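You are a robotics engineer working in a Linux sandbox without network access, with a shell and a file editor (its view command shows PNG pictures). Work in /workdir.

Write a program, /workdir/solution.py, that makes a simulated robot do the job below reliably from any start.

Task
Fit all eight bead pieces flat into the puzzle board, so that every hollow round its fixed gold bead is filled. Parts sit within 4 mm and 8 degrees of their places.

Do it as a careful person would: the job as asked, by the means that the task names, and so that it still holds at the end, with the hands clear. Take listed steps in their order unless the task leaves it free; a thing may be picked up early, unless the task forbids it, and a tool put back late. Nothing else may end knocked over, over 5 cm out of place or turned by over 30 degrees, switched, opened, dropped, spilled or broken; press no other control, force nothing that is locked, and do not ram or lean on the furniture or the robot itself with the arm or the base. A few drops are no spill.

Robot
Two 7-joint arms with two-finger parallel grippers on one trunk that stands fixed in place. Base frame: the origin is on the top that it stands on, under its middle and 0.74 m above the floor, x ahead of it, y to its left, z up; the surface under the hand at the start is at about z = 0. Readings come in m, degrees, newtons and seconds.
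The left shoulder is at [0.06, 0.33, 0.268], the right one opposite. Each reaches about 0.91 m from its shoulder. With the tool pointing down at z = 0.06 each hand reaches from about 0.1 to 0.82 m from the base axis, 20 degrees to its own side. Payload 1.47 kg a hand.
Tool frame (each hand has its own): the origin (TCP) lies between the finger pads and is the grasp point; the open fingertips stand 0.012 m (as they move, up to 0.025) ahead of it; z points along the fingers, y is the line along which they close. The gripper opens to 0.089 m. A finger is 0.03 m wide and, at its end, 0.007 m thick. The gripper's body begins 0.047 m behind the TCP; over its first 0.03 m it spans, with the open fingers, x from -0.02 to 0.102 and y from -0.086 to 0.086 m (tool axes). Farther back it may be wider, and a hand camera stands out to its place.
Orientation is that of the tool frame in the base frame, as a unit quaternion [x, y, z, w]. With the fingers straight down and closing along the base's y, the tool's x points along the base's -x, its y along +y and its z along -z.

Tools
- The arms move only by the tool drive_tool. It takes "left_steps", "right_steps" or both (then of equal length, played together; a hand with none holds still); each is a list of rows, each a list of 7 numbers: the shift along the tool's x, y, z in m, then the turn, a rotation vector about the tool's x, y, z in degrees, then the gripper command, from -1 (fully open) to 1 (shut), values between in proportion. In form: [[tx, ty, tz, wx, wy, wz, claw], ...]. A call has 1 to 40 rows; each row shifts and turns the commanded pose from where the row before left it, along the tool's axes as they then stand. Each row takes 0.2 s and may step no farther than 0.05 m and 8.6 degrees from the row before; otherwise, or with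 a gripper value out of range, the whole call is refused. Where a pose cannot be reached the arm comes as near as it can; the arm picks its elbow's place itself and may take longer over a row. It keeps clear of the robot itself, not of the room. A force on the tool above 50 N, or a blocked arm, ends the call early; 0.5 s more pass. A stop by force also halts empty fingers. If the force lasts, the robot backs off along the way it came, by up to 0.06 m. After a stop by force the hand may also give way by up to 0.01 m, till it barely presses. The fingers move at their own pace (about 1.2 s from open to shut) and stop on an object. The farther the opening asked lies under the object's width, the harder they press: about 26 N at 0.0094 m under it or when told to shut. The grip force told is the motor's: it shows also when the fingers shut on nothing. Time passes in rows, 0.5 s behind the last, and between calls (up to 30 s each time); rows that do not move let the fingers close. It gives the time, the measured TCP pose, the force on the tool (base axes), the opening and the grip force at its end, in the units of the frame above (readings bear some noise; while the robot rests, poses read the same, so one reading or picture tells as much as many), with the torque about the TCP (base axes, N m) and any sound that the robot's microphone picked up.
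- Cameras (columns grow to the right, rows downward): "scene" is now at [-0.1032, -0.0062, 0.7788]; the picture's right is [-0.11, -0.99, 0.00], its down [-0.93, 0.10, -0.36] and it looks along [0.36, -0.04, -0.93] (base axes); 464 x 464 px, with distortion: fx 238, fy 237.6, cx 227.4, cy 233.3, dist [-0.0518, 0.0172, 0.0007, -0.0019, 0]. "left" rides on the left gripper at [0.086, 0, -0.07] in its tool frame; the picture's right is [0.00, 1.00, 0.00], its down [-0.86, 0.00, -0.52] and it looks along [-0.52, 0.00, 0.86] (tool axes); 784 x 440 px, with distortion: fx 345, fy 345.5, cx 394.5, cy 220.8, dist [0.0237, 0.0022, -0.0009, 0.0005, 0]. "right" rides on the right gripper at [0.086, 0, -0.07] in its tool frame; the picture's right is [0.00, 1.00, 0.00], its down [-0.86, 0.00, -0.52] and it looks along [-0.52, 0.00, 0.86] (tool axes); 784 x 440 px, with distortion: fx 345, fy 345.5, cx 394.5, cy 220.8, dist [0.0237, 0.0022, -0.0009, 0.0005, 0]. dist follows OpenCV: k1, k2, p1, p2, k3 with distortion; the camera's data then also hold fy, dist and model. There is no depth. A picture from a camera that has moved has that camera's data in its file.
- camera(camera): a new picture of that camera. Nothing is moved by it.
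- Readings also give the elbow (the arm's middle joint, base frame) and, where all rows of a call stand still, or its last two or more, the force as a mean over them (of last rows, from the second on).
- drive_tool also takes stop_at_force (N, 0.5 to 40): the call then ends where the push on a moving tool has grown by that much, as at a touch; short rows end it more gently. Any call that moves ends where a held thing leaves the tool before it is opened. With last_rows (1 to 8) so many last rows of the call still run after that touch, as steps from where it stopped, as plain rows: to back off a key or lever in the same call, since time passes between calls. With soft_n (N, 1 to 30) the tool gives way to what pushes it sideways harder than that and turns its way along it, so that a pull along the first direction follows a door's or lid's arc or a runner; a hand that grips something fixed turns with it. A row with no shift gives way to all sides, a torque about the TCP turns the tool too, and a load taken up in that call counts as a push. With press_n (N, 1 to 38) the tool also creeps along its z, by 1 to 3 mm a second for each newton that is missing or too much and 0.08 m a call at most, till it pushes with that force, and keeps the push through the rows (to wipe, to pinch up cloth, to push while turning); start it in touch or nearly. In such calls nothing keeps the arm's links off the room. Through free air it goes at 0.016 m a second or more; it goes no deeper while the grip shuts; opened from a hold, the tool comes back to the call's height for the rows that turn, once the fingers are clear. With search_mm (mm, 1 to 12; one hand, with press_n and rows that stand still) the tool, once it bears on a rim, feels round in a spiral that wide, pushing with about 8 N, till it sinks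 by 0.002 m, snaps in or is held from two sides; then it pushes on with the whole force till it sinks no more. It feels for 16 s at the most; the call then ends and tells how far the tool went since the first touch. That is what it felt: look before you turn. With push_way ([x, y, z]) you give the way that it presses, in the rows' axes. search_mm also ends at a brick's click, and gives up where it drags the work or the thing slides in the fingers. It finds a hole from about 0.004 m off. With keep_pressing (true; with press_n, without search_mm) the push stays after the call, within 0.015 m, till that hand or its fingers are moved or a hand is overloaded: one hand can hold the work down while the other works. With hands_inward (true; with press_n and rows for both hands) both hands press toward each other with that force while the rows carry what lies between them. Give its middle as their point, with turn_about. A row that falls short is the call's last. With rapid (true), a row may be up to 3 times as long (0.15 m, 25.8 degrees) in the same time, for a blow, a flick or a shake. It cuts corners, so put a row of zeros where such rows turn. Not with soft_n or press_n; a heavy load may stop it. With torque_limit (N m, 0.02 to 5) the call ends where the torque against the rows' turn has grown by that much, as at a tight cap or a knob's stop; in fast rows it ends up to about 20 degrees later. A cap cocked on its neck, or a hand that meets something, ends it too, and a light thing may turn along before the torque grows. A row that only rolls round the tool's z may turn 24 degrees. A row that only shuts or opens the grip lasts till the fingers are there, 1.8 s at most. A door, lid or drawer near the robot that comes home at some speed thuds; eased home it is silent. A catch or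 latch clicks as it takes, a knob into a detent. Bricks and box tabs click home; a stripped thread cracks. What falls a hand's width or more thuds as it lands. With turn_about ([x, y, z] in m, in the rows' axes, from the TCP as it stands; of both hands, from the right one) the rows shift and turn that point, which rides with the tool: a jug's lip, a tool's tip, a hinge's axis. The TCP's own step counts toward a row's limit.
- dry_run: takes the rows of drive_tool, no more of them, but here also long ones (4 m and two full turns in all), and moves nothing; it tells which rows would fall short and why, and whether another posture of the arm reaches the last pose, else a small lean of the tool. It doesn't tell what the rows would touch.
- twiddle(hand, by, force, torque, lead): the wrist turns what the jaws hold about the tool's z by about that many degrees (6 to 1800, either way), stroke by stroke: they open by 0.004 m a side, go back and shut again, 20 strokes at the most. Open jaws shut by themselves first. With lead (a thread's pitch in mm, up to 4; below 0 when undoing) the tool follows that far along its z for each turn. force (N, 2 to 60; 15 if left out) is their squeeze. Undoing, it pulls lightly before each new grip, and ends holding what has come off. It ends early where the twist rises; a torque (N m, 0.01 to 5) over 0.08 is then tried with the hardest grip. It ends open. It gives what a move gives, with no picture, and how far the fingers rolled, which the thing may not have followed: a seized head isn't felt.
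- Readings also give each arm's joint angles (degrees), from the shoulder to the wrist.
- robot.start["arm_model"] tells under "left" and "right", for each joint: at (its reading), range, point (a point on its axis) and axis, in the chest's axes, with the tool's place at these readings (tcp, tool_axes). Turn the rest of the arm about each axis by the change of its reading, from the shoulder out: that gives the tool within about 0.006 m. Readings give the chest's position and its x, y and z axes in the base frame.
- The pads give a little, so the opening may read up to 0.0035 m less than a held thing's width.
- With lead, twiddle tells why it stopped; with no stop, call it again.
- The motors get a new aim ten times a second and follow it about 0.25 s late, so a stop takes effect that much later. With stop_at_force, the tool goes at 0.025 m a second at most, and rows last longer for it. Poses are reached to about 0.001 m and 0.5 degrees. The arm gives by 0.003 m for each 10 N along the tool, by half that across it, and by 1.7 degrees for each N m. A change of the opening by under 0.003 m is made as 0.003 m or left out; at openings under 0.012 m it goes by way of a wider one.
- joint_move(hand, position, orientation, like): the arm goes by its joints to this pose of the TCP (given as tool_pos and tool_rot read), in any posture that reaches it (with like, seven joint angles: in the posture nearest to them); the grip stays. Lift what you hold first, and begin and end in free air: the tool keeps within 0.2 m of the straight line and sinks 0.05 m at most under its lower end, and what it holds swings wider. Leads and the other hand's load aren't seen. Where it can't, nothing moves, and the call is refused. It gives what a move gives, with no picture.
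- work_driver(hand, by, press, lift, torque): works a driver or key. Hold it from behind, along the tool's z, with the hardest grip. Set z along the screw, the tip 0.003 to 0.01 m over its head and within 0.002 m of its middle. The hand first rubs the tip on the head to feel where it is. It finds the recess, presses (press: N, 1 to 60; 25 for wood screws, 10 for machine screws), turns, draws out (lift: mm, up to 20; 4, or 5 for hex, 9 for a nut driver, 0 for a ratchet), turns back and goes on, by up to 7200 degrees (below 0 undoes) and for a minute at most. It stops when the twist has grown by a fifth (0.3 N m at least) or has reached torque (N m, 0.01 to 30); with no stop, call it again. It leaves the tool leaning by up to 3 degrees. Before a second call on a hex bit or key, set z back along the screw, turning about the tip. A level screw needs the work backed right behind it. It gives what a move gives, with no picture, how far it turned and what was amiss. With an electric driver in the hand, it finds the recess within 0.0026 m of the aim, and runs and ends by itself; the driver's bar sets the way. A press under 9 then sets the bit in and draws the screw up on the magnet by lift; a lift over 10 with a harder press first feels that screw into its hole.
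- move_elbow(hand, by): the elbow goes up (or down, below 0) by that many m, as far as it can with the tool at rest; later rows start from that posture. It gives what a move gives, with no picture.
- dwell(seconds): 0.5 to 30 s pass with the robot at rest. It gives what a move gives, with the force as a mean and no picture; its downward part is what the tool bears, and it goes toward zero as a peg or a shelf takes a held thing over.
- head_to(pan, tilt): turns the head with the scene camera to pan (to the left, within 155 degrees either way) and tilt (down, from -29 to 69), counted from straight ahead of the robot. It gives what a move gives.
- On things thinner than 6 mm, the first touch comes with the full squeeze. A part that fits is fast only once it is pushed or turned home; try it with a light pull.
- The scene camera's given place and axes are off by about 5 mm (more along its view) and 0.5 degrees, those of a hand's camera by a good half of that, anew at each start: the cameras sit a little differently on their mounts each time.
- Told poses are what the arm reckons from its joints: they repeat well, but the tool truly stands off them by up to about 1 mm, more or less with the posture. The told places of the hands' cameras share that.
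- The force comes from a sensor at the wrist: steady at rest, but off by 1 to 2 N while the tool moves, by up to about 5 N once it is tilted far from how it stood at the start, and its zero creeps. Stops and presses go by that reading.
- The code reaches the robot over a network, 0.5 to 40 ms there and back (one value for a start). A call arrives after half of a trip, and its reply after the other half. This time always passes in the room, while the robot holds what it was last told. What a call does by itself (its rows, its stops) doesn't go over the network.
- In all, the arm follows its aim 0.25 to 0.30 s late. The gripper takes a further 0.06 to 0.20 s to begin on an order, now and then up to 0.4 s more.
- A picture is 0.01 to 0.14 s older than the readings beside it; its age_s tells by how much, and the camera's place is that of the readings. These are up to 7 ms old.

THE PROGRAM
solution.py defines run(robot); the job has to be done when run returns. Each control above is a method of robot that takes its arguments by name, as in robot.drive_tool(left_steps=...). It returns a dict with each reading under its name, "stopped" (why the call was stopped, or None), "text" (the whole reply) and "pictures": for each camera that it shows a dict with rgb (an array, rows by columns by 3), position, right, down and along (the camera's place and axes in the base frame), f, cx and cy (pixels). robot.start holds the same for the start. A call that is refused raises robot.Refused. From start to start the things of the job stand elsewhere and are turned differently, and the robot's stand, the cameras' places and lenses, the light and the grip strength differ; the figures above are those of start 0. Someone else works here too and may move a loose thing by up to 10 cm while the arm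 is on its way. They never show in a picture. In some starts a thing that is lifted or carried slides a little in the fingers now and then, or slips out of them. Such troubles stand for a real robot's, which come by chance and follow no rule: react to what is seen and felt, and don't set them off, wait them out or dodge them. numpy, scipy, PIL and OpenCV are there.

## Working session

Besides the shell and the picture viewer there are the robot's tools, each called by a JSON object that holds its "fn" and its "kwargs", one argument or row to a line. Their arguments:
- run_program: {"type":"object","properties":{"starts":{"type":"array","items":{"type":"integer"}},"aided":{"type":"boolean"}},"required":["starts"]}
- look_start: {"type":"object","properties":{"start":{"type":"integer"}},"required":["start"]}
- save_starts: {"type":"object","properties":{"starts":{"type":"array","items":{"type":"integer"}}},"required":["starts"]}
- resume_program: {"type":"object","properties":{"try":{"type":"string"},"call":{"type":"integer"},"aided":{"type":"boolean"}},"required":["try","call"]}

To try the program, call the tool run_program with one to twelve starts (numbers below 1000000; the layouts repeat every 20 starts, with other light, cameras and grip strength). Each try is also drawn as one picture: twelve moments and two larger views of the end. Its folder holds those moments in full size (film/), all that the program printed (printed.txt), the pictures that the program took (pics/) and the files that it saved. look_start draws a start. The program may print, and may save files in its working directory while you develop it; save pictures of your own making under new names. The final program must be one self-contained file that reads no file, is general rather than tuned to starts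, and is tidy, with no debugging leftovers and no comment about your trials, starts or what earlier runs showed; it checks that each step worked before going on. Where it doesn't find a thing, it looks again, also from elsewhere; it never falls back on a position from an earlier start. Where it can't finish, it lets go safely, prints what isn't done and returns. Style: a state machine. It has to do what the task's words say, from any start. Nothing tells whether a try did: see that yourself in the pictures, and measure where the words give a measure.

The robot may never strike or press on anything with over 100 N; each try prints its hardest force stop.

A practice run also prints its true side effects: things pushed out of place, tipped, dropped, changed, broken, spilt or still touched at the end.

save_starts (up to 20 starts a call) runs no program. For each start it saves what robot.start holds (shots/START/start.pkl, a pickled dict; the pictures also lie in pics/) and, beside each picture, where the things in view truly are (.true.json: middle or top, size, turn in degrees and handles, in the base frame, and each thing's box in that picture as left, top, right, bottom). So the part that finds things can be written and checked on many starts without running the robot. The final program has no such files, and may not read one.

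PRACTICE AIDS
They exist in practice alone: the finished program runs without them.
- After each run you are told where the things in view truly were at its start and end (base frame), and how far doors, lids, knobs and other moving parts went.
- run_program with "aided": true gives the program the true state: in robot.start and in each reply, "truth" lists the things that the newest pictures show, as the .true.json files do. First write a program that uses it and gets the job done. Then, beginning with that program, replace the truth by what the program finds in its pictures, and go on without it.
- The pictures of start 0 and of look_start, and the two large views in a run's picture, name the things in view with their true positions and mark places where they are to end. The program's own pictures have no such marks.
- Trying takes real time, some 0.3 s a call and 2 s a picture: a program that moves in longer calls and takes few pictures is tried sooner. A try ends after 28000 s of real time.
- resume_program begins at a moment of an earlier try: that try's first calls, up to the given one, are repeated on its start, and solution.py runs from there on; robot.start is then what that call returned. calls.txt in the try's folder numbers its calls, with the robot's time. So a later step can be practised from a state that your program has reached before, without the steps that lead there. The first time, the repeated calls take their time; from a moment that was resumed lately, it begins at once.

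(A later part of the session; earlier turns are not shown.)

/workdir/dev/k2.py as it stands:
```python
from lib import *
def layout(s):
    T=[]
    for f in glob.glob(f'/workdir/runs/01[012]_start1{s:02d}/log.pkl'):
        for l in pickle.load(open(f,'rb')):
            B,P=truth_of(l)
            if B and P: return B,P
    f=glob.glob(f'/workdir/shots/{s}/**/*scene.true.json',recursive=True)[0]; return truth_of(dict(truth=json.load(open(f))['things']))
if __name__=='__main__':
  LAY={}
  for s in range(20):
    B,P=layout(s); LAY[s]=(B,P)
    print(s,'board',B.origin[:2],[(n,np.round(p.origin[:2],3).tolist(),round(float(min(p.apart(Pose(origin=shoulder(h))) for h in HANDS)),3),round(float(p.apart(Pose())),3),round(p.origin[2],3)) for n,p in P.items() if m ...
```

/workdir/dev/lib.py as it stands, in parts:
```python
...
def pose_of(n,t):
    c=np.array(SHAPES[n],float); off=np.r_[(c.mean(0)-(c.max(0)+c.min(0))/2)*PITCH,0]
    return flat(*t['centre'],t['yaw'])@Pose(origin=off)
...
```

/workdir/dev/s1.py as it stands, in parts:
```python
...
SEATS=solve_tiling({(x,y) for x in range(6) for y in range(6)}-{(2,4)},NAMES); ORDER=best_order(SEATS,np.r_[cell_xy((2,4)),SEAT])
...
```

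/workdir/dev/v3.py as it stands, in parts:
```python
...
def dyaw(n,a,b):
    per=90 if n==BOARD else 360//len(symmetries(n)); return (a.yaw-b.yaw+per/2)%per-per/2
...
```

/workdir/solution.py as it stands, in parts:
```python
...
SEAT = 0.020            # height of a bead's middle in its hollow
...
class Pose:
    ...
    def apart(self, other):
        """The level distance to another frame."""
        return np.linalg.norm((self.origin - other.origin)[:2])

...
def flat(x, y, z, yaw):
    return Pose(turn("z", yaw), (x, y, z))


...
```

View /workdir/viz/a.png

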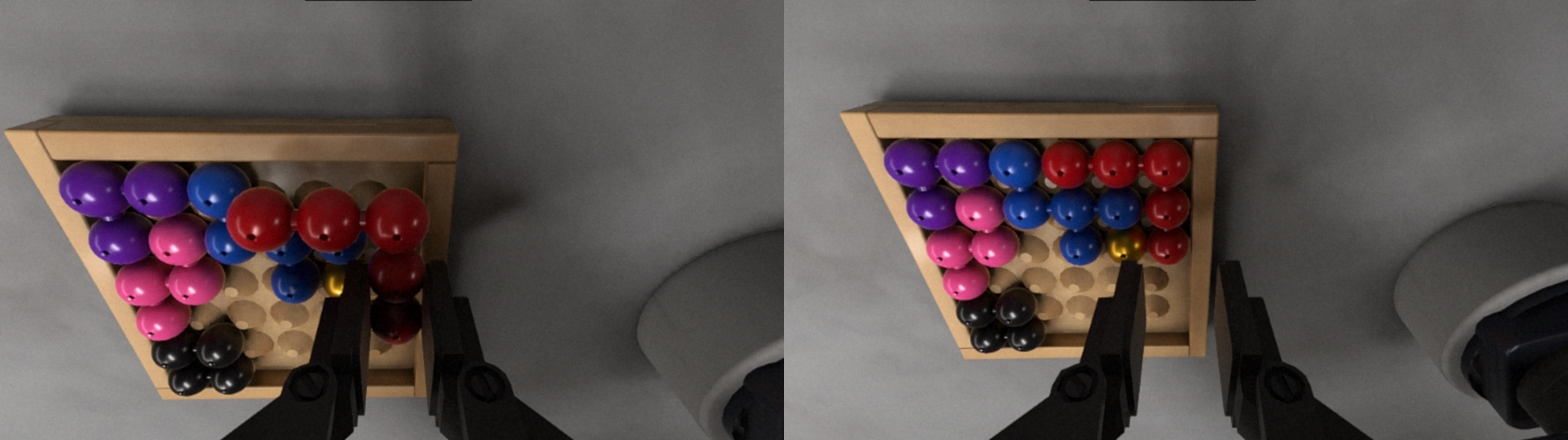

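View /workdir/viz/b.png

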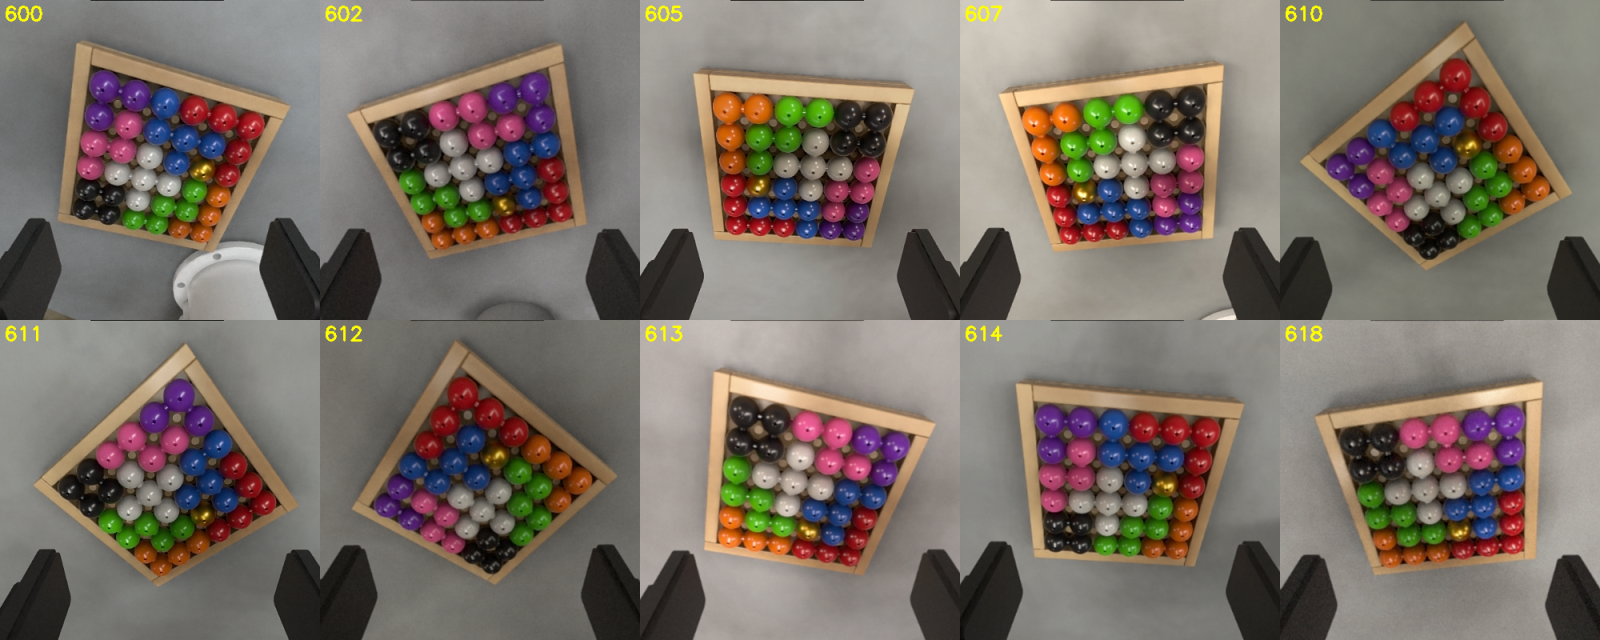

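{"fn": "run_program", "kwargs": {
  "starts": [701,703,704,706,708,709,715,716,717,719],
  "aided": false
}}

```text
start 701: the program ran to its end; ended at 256 s after 204 calls; force stops 0; side effects: none; picture: runs/027_start701/film.png
truly, at the start (base frame, m): puzzle board middle [0.226, -0.022, 0.015], turned -125.0 degrees; bead puzzle piece middle [0.393, 0.132, 0.01], turned 26.0 degrees; bead puzzle piece middle [0.378, -0.2, 0.01], turned -21.0 degrees; bead puzzle piece middle [0.441, 0.336, 0.01], turned -100.0 degrees; bead puzzle piece middle [0.477, -0.008, 0.01], turned 73.0 degrees; bead puzzle piece middle [0.259, -0.19, 0.01], turned -2.0 degrees; bead puzzle piece middle [0.219, 0.173, 0.01], turned -73.0 degrees; bead puzzle piece middle [0.311, 0.259, 0.01], turned -159.0 degrees; bead puzzle piece middle [0.542, -0.205, 0.01], turned -176.0 degrees
truly, at the end (base frame, m): puzzle board middle [0.226, -0.022, 0.015], turned -125.0 degrees; bead puzzle piece middle [0.269, -0.014, 0.02], turned -125.0 degrees; bead puzzle piece middle [0.242, -0.07, 0.02], turned -125.0 degrees; bead puzzle piece middle [0.253, -0.002, 0.02], turned -125.0 degrees; bead puzzle piece middle [0.217, -0.053, 0.02], turned -125.0 degrees; bead puzzle piece middle [0.212, -0.024, 0.02], turned 53.0 degrees; bead puzzle piece middle [0.217, 0.036, 0.02], turned -125.0 degrees; bead puzzle piece middle [0.199, 0.011, 0.02], turned 55.0 degrees; bead puzzle piece middle [0.169, -0.031, 0.02], turned -125.0 degrees
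Done: all eight pieces are seated in the board.

start 703: the program ran to its end; ended at 255 s after 209 calls; force stops 0; side effects: none; picture: runs/027_start703/film.png
truly, at the start (base frame, m): puzzle board middle [0.224, 0.059, 0.015], turned 107.0 degrees; bead puzzle piece middle [0.253, -0.132, 0.01], turned 74.0 degrees; bead puzzle piece middle [0.494, 0.368, 0.01], turned 154.0 degrees; bead puzzle piece middle [0.113, -0.207, 0.01], turned 162.0 degrees; bead puzzle piece middle [0.25, 0.222, 0.01], turned 127.0 degrees; bead puzzle piece middle [0.49, 0.265, 0.01], turned 141.0 degrees; bead puzzle piece middle [0.509, -0.245, 0.01], turned 94.0 degrees; bead puzzle piece middle [0.399, -0.01, 0.01], turned -87.0 degrees; bead puzzle piece middle [0.469, 0.124, 0.01], turned -172.0 degrees; stock jar middle [0.698, -0.35, 0.055], turned 130.0 degrees
truly, at the end (base frame, m): puzzle board middle [0.224, 0.059, 0.015], turned 107.0 degrees; bead puzzle piece middle [0.203, 0.02, 0.02], turned 107.0 degrees; bead puzzle piece middle [0.175, 0.076, 0.02], turned 106.0 degrees; bead puzzle piece middle [0.223, 0.026, 0.02], turned 107.0 degrees; bead puzzle piece middle [0.205, 0.085, 0.02], turned 106.0 degrees; bead puzzle piece middle [0.231, 0.071, 0.02], turned 107.0 degrees; bead puzzle piece middle [0.275, 0.031, 0.02], turned 108.0 degrees; bead puzzle piece middle [0.266, 0.061, 0.02], turned 107.0 degrees; bead puzzle piece middle [0.251, 0.11, 0.02], turned -164.0 degrees
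Done: all eight pieces are seated in the board.

start 704: the program ran to its end; ended at 246 s after 201 calls; force stops 0; side effects: none; picture: runs/027_start704/film.png
truly, at the start (base frame, m): puzzle board middle [0.537, 0.049, 0.015], turned 109.0 degrees; bead puzzle piece middle [0.315, 0.02, 0.01], turned 28.0 degrees; bead puzzle piece middle [0.464, -0.174, 0.01], turned 77.0 degrees; bead puzzle piece middle [0.32, 0.235, 0.01], turned -174.0 degrees; bead puzzle piece middle [0.371, -0.195, 0.01], turned -151.0 degrees; bead puzzle piece middle [0.259, -0.096, 0.01], turned 38.0 degrees; bead puzzle piece middle [0.59, 0.269, 0.01], turned 109.0 degrees; bead puzzle piece middle [0.315, 0.14, 0.01], turned 9.0 degrees; bead puzzle piece middle [0.558, -0.236, 0.01], turned -20.0 degrees
truly, at the end (base frame, m): puzzle board middle [0.537, 0.049, 0.015], turned 109.0 degrees; bead puzzle piece middle [0.518, 0.01, 0.02], turned 109.0 degrees; bead puzzle piece middle [0.488, 0.065, 0.02], turned 109.0 degrees; bead puzzle piece middle [0.537, 0.017, 0.02], turned 109.0 degrees; bead puzzle piece middle [0.516, 0.075, 0.02], turned 109.0 degrees; bead puzzle piece middle [0.542, 0.062, 0.02], turned 20.0 degrees; bead puzzle piece middle [0.589, 0.024, 0.02], turned 109.0 degrees; bead puzzle piece middle [0.579, 0.053, 0.02], turned -71.0 degrees; bead puzzle piece middle [0.562, 0.101, 0.02], turned 18.0 degrees
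Done: all eight pieces are seated in the board.

start 706: the program ran to its end; ended at 250 s after 201 calls; force stops 0; side effects: none; picture: runs/027_start706/film.png
truly, at the start (base frame, m): puzzle board middle [0.468, 0.096, 0.015], turned -149.0 degrees; bead puzzle piece middle [0.188, -0.168, 0.01], turned 159.0 degrees; bead puzzle piece middle [0.164, 0.157, 0.01], turned 117.0 degrees; bead puzzle piece middle [0.287, -0.129, 0.01], turned 157.0 degrees; bead puzzle piece middle [0.307, 0.053, 0.01], turned 80.0 degrees; bead puzzle piece middle [0.269, 0.147, 0.01], turned 57.0 degrees; bead puzzle piece middle [0.404, -0.175, 0.01], turned -55.0 degrees; bead puzzle piece middle [0.491, -0.053, 0.01], turned -25.0 degrees; bead puzzle piece middle [0.195, 0.011, 0.01], turned 84.0 degrees
truly, at the end (base frame, m): puzzle board middle [0.468, 0.096, 0.015], turned -149.0 degrees; bead puzzle piece middle [0.51, 0.086, 0.02], turned -148.0 degrees; bead puzzle piece middle [0.463, 0.045, 0.02], turned -148.0 degrees; bead puzzle piece middle [0.5, 0.103, 0.02], turned -148.0 degrees; bead puzzle piece middle [0.447, 0.071, 0.02], turned -148.0 degrees; bead puzzle piece middle [0.454, 0.099, 0.02], turned 32.0 degrees; bead puzzle piece middle [0.481, 0.152, 0.02], turned -150.0 degrees; bead puzzle piece middle [0.455, 0.136, 0.02], turned -148.0 degrees; bead puzzle piece middle [0.411, 0.109, 0.02], turned 31.0 degrees
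Done: all eight pieces are seated in the board.

start 708: the program ran to its end; ended at 253 s after 204 calls; force stops 0; side effects: none; picture: runs/027_start708/film.png
truly, at the start (base frame, m): puzzle board middle [0.467, 0.045, 0.015], turned -124.0 degrees; bead puzzle piece middle [0.188, 0.06, 0.01], turned -117.0 degrees; bead puzzle piece middle [0.269, 0.255, 0.01], turned 86.0 degrees; bead puzzle piece middle [0.294, -0.141, 0.01], turned 27.0 degrees; bead puzzle piece middle [0.415, 0.308, 0.01], turned -162.0 degrees; bead puzzle piece middle [0.289, 0.094, 0.01], turned -115.0 degrees; bead puzzle piece middle [0.204, -0.07, 0.01], turned 166.0 degrees; bead puzzle piece middle [0.288, -0.333, 0.01], turned 124.0 degrees; bead puzzle piece middle [0.202, 0.145, 0.01], turned 172.0 degrees; stock box middle [0.695, 0.536, 0.075], turned -92.0 degrees; stock box middle [0.695, 0.54, 0.025], turned -85.0 degrees
truly, at the end (base frame, m): puzzle board middle [0.467, 0.046, 0.015], turned -124.0 degrees; bead puzzle piece middle [0.509, 0.054, 0.02], turned -124.0 degrees; bead puzzle piece middle [0.483, -0.003, 0.02], turned -124.0 degrees; bead puzzle piece middle [0.493, 0.065, 0.02], turned -124.0 degrees; bead puzzle piece middle [0.458, 0.014, 0.02], turned -124.0 degrees; bead puzzle piece middle [0.452, 0.042, 0.02], turned -124.0 degrees; bead puzzle piece middle [0.455, 0.102, 0.02], turned -123.0 degrees; bead puzzle piece middle [0.439, 0.077, 0.02], turned -124.0 degrees; bead puzzle piece middle [0.41, 0.034, 0.02], turned 145.0 degrees
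Done: all eight pieces are seated in the board.

start 709: the program ran to its end; ended at 242 s after 201 calls; force stops 0; side effects: none; picture: runs/027_start709/film.png
truly, at the start (base frame, m): puzzle board middle [0.246, 0.006, 0.015], turned -16.0 degrees; bead puzzle piece middle [0.395, -0.171, 0.01], turned -172.0 degrees; bead puzzle piece middle [0.258, 0.203, 0.01], turned 77.0 degrees; bead puzzle piece middle [0.178, -0.155, 0.01], turned 171.0 degrees; bead puzzle piece middle [0.408, -0.059, 0.01], turned 156.0 degrees; bead puzzle piece middle [0.436, 0.162, 0.01], turned -50.0 degrees; bead puzzle piece middle [0.497, 0.067, 0.01], turned -81.0 degrees; bead puzzle piece middle [0.31, -0.156, 0.01], turned -48.0 degrees; bead puzzle piece middle [0.322, 0.302, 0.01], turned -49.0 degrees; stock box middle [0.695, 0.536, 0.075], turned -92.0 degrees
truly, at the end (base frame, m): puzzle board middle [0.247, 0.006, 0.015], turned -17.0 degrees; bead puzzle piece middle [0.226, 0.044, 0.02], turned -16.0 degrees; bead puzzle piece middle [0.288, 0.036, 0.02], turned -16.0 degrees; bead puzzle piece middle [0.22, 0.024, 0.02], turned -16.0 degrees; bead puzzle piece middle [0.279, 0.007, 0.02], turned -17.0 degrees; bead puzzle piece middle [0.254, -0.007, 0.02], turned -16.0 degrees; bead puzzle piece middle [0.196, -0.022, 0.02], turned -15.0 degrees; bead puzzle piece middle [0.225, -0.031, 0.02], turned -16.0 degrees; bead puzzle piece middle [0.275, -0.045, 0.02], turned -17.0 degrees
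Done: all eight pieces are seated in the board.

start 715: the program ran to its end; ended at 272 s after 208 calls; force stops 0; side effects: none; picture: runs/027_start715/film.png
truly, at the start (base frame, m): puzzle board middle [0.451, 0.214, 0.015], turned 88.0 degrees; bead puzzle piece middle [0.305, -0.068, 0.01], turned -131.0 degrees; bead puzzle piece middle [0.522, 0.055, 0.01], turned -120.0 degrees; bead puzzle piece middle [0.551, -0.133, 0.01], turned 171.0 degrees; bead puzzle piece middle [0.276, 0.166, 0.01], turned 161.0 degrees; bead puzzle piece middle [0.222, 0.265, 0.01], turned -110.0 degrees; bead puzzle piece middle [0.334, -0.266, 0.01], turned -114.0 degrees; bead puzzle piece middle [0.428, -0.061, 0.01], turned 26.0 degrees; bead puzzle piece middle [0.201, -0.016, 0.01], turned -166.0 degrees; stock jar middle [0.698, -0.35, 0.055], turned 130.0 degrees
truly, at the end (base frame, m): puzzle board middle [0.451, 0.214, 0.015], turned 88.0 degrees; bead puzzle piece middle [0.42, 0.184, 0.02], turned 89.0 degrees; bead puzzle piece middle [0.411, 0.246, 0.02], turned 88.0 degrees; bead puzzle piece middle [0.44, 0.183, 0.02], turned 89.0 degrees; bead puzzle piece middle [0.442, 0.245, 0.02], turned 88.0 degrees; bead puzzle piece middle [0.461, 0.224, 0.02], turned 178.0 degrees; bead puzzle piece middle [0.491, 0.172, 0.02], turned 90.0 degrees; bead puzzle piece middle [0.492, 0.202, 0.02], turned -92.0 degrees; bead puzzle piece middle [0.494, 0.254, 0.02], turned 178.0 degrees
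Done: all eight pieces are seated in the board.

start 716: the program ran to its end; ended at 256 s after 204 calls; force stops 0; side effects: none; picture: runs/027_start716/film.png
truly, at the start (base frame, m): puzzle board middle [0.399, 0.099, 0.015], turned 75.0 degrees; bead puzzle piece middle [0.431, -0.217, 0.01], turned 84.0 degrees; bead puzzle piece middle [0.544, 0.284, 0.01], turned 99.0 degrees; bead puzzle piece middle [0.116, -0.211, 0.01], turned 170.0 degrees; bead puzzle piece middle [0.157, 0.002, 0.01], turned -155.0 degrees; bead puzzle piece middle [0.169, 0.212, 0.01], turned -160.0 degrees; bead puzzle piece middle [0.341, -0.045, 0.01], turned 24.0 degrees; bead puzzle piece middle [0.183, -0.114, 0.01], turned 51.0 degrees; bead puzzle piece middle [0.261, 0.11, 0.01], turned 129.0 degrees; stock box middle [0.695, 0.536, 0.075], turned -92.0 degrees; stock box middle [0.695, 0.54, 0.025], turned -85.0 degrees
truly, at the end (base frame, m): puzzle board middle [0.399, 0.099, 0.015], turned 75.0 degrees; bead puzzle piece middle [0.362, 0.078, 0.02], turned 76.0 degrees; bead puzzle piece middle [0.368, 0.139, 0.02], turned 75.0 degrees; bead puzzle piece middle [0.382, 0.072, 0.02], turned 75.0 degrees; bead puzzle piece middle [0.397, 0.132, 0.02], turned 76.0 degrees; bead puzzle piece middle [0.412, 0.107, 0.02], turned -105.0 degrees; bead puzzle piece middle [0.429, 0.05, 0.02], turned 75.0 degrees; bead puzzle piece middle [0.437, 0.079, 0.02], turned -105.0 degrees; bead puzzle piece middle [0.45, 0.128, 0.02], turned 166.0 degrees
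Done: all eight pieces are seated in the board.

start 717: the program ran to its end; ended at 260 s after 206 calls; force stops 0; side effects: none; picture: runs/027_start717/film.png
truly, at the start (base frame, m): puzzle board middle [0.303, -0.044, 0.015], turned -80.0 degrees; bead puzzle piece middle [0.333, 0.133, 0.01], turned 114.0 degrees; bead puzzle piece middle [0.15, 0.019, 0.01], turned -1.0 degrees; bead puzzle piece middle [0.336, -0.354, 0.01], turned 86.0 degrees; bead puzzle piece middle [0.215, 0.278, 0.01], turned -75.0 degrees; bead puzzle piece middle [0.235, 0.174, 0.01], turned -6.0 degrees; bead puzzle piece middle [0.236, -0.277, 0.01], turned -91.0 degrees; bead puzzle piece middle [0.45, -0.123, 0.01], turned 92.0 degrees; bead puzzle piece middle [0.483, 0.265, 0.01], turned -25.0 degrees
truly, at the end (base frame, m): puzzle board middle [0.303, -0.045, 0.015], turned -81.0 degrees; bead puzzle piece middle [0.328, -0.01, 0.02], turned -80.0 degrees; bead puzzle piece middle [0.349, -0.069, 0.02], turned -81.0 degrees; bead puzzle piece middle [0.309, -0.013, 0.02], turned -80.0 degrees; bead puzzle piece middle [0.319, -0.074, 0.02], turned -81.0 degrees; bead puzzle piece middle [0.295, -0.057, 0.02], turned 10.0 degrees; bead puzzle piece middle [0.256, -0.011, 0.02], turned -81.0 degrees; bead puzzle piece middle [0.261, -0.042, 0.02], turned 98.0 degrees; bead puzzle piece middle [0.27, -0.093, 0.02], turned -81.0 degrees
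Done: all eight pieces are seated in the board.

start 719: the program ran to its end; ended at 236 s after 201 calls; force stops 0; side effects: none; picture: runs/027_start719/film.png
truly, at the start (base frame, m): puzzle board middle [0.36, -0.009, 0.015], turned 93.0 degrees; bead puzzle piece middle [0.431, 0.144, 0.01], turned 54.0 degrees; bead puzzle piece middle [0.546, -0.279, 0.01], turned -146.0 degrees; bead puzzle piece middle [0.462, 0.379, 0.01], turned 33.0 degrees; bead puzzle piece middle [0.197, 0.043, 0.01], turned 162.0 degrees; bead puzzle piece middle [0.393, -0.19, 0.01], turned 125.0 degrees; bead puzzle piece middle [0.321, 0.215, 0.01], turned 32.0 degrees; bead puzzle piece middle [0.171, 0.131, 0.01], turned 10.0 degrees; bead puzzle piece middle [0.533, -0.018, 0.01], turned 66.0 degrees
truly, at the end (base frame, m): puzzle board middle [0.36, -0.009, 0.015], turned 93.0 degrees; bead puzzle piece middle [0.332, -0.042, 0.02], turned 94.0 degrees; bead puzzle piece middle [0.317, 0.019, 0.02], turned 93.0 degrees; bead puzzle piece middle [0.352, -0.041, 0.02], turned 93.0 degrees; bead puzzle piece middle [0.348, 0.021, 0.02], turned 93.0 degrees; bead puzzle piece middle [0.371, 0.001, 0.02], turned -177.0 degrees; bead puzzle piece middle [0.403, -0.048, 0.02], turned 95.0 degrees; bead puzzle piece middle [0.402, -0.017, 0.02], turned -87.0 degrees; bead puzzle piece middle [0.399, 0.034, 0.02], turned 93.0 degrees
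Done: all eight pieces are seated in the board.
```

```bash
cd /workdir/dev; cat > t6.py <<'E'
from s1 import *
D="""600 134 -174 -157 175 -190 -157 122 -224 -157 166 -172 -157 110 -196 -157 121 -168 23 156 -121 -158 127 -132 -158 80 -153 -158
602 195 -129 63 154 -143 64 172 -83 64 173 -152 64 200 -97 64 210 -124 154 214 -184 64 227 -157 -117 250 -110 -27
605 321 -98 8 286 -72 8 346 -54 9 288 -92 8 350 -84 8 331 -107 -172 286 -144 9 316 -140 8 367 -133 -82
607 273 134 -66 289 175 -65 324 124 -65 270 167 -65 295 110 -66 268 120 -67 219 154 -65 232 127 115 253 80 24
610 276 -24 -88 305 8 -88 318 -53 -88 285 8 -88 287 -54 -88 265 -34 -179 233 16 -88 234 -15 -88 236 -66 2
611 335 22 -178 366 -8 -177 306 -20 -177 366 13 -178 304 11 -179 324 32 2 374 64 -177 344 64 -177 292 62 1
612 405 48 -80 429 84 -79 451 25 -79 409 80 -80 421 20 -81 396 36 11 357 80 -80 362 50 -79 372 0 -170
613 296 48 -3 267 80 -2 329 88 -1 266 60 -2 328 57 -3 306 38 176 254 9 -2 284 7 177 336 5 176
614 237 -70 79 202 -94 79 204 -32 80 221 -99 79 233 -38 80 249 -63 -101 270 -118 79 276 -88 -101 286 -37 78
618 315 34 153 329 -7 153 269 11 153 338 11 153 283 39 153 310 48 -27 370 52 153 343 67 152 297 90 63
701 226 -22 -125 269 -14 -125 242 -70 -125 253 -2 -125 217 -53 -125 212 -24 53 217 36 -125 199 11 55 169 -31 -125
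703 224 59 107 203 20 107 175 76 106 223 26 107 205 85 106 231 71 107 275 31 108 266 61 107 251 110 -164
704 537 49 109 518 10 109 488 65 109 537 17 109 516 75 109 542 62 20 589 24 109 579 53 -71 562 101 18
706 468 96 -149 510 86 -148 463 45 -148 500 103 -148 447 71 -148 454 99 32 481 152 -150 455 136 -148 411 109 31
708 467 46 -124 509 54 -124 483 -3 -124 493 65 -124 458 14 -124 452 42 -124 455 102 -123 439 77 -124 410 34 145
709 247 6 -17 226 44 -16 288 36 -16 220 24 -16 279 7 -17 254 -7 -16 196 -22 -15 225 -31 -16 275 -45 -17
715 451 214 88 420 184 89 411 246 88 440 183 89 442 245 88 461 224 178 491 172 90 492 202 -92 494 254 178
716 399 99 75 362 78 76 368 139 75 382 72 75 397 132 76 412 107 -105 429 50 75 437 79 -105 450 128 166
717 303 -45 -81 328 -10 -80 349 -69 -81 309 -13 -80 319 -74 -81 295 -57 10 256 -11 -81 261 -42 98 270 -93 -81
719 360 -9 93 332 -42 94 317 19 93 352 -41 93 348 21 93 371 1 -177 403 -48 95 402 -17 -87 399 34 93"""
W=[]
for row in D.split('\n'):
    s,*v=map(int,row.split()); v=np.reshape(v,(9,3)); B=flat(v[0,0]/1e3,v[0,1]/1e3,0,v[0,2]); e=[]
    for n,(x,y,a) in zip(NAMES,v[1:]):
        p=pose_of(n,dict(centre=(x/1e3,y/1e3,SEAT),yaw=a)); seat=B@SEATS[n]; e.append((p.apart(seat)*1e3,abs(dyaw(n,p,seat))))
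    W.append(np.max(e,0)); print(s,'%.1f mm %.0f deg'%tuple(W[-1]),end=' | ')
print('\nworst',np.max(W,0))
ims=[]
for r in sorted(glob.glob('/workdir/runs/027_start*')):
    im=cv2.imread(sorted(glob.glob(r+'/pics/*.png'))[-1])[0:400,192:592]; im=np.uint8(255*(im/255.)**0.8); cv2.putText(im,r[-3:],(5,25),0,0.8,(0,255,255),2); ims.append(cv2.resize(im,(320,320),interpolation=cv2.INTER_AREA))
cv2.imwrite('/workdir/viz/b.png',np.vstack([np.hstack(ims[:5]),np.hstack(ims[5:])]))
E
python t6.py; md5sum ../solution.py ../runs/027_start719/solution.py ../runs/026_start600/solution.py
```

```text
9da0cd928633e6020a4bc9aadd4f7bd5  ../solution.py
9da0cd928633e6020a4bc9aadd4f7bd5  ../runs/027_start719/solution.py
9da0cd928633e6020a4bc9aadd4f7bd5  ../runs/026_start600/solution.py
Traceback (most recent call last):
  File "/workdir/dev/t6.py", line 26, in <module>
    p=pose_of(n,dict(centre=(x/1e3,y/1e3,SEAT),yaw=a)); seat=B@SEATS[n]; e.append((p.apart(seat)*1e3,abs(dyaw(n,p,seat))))
                                                                                                         ^^^^
NameError: name 'dyaw' is not defined
```

View /workdir/viz/b.png

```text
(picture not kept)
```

```bash
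cd /workdir/dev; sed -i '1i from v3 import dyaw' t6.py; python t6.py
```

```text
600 0.9 mm 1 deg | 602 1.3 mm 1 deg | 605 1.6 mm 1 deg | 607 1.9 mm 1 deg | 610 1.3 mm 1 deg | 611 0.8 mm 1 deg | 612 1.4 mm 1 deg | 613 1.2 mm 2 deg | 614 1.3 mm 1 deg | 618 1.2 mm 1 deg | 701 1.4 mm 2 deg | 703 0.8 mm 1 deg | 704 1.4 mm 1 deg | 706 1.3 mm 1 deg | 708 1.5 mm 1 deg | 709 1.0 mm 2 deg | 715 1.1 mm 2 deg | 716 1.6 mm 1 deg | 717 1.5 mm 1 deg | 719 1.5 mm 2 deg | 
worst [1.8769 2.    ]
```

View /workdir/viz/b.png

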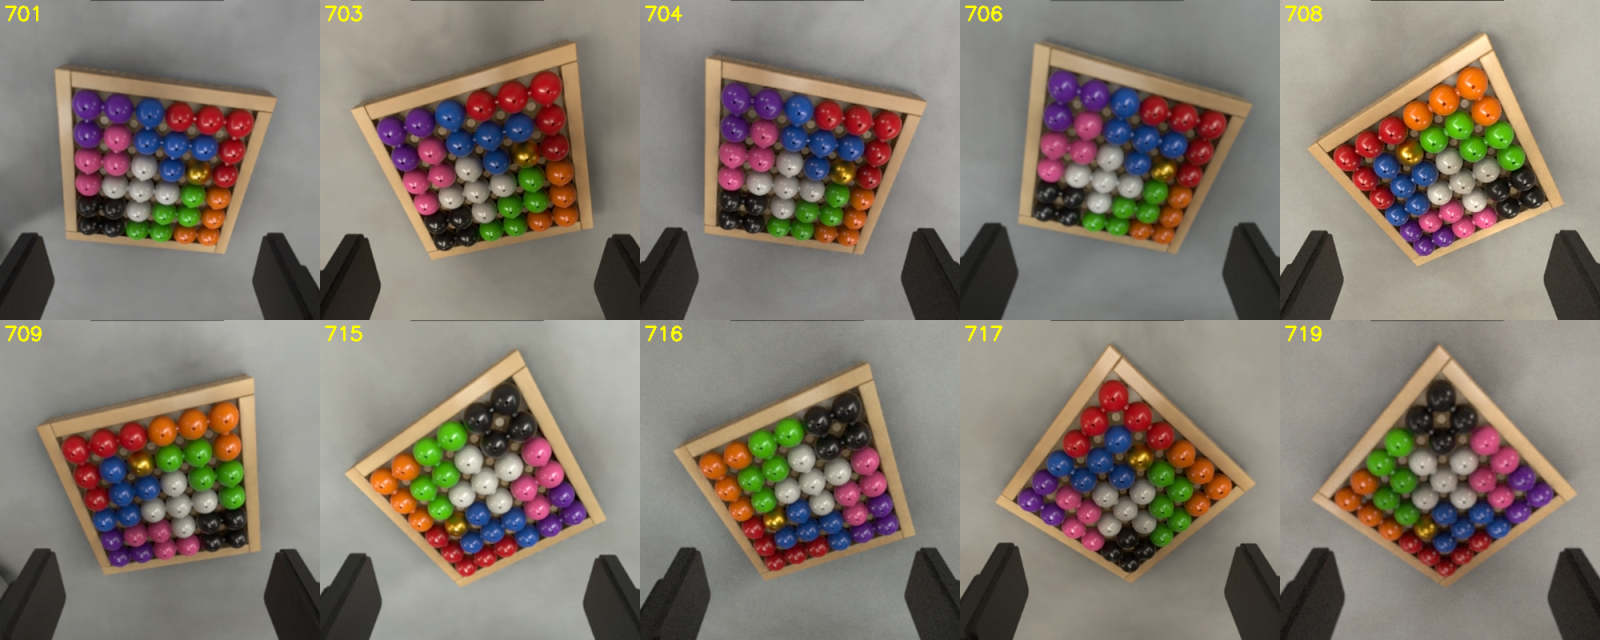

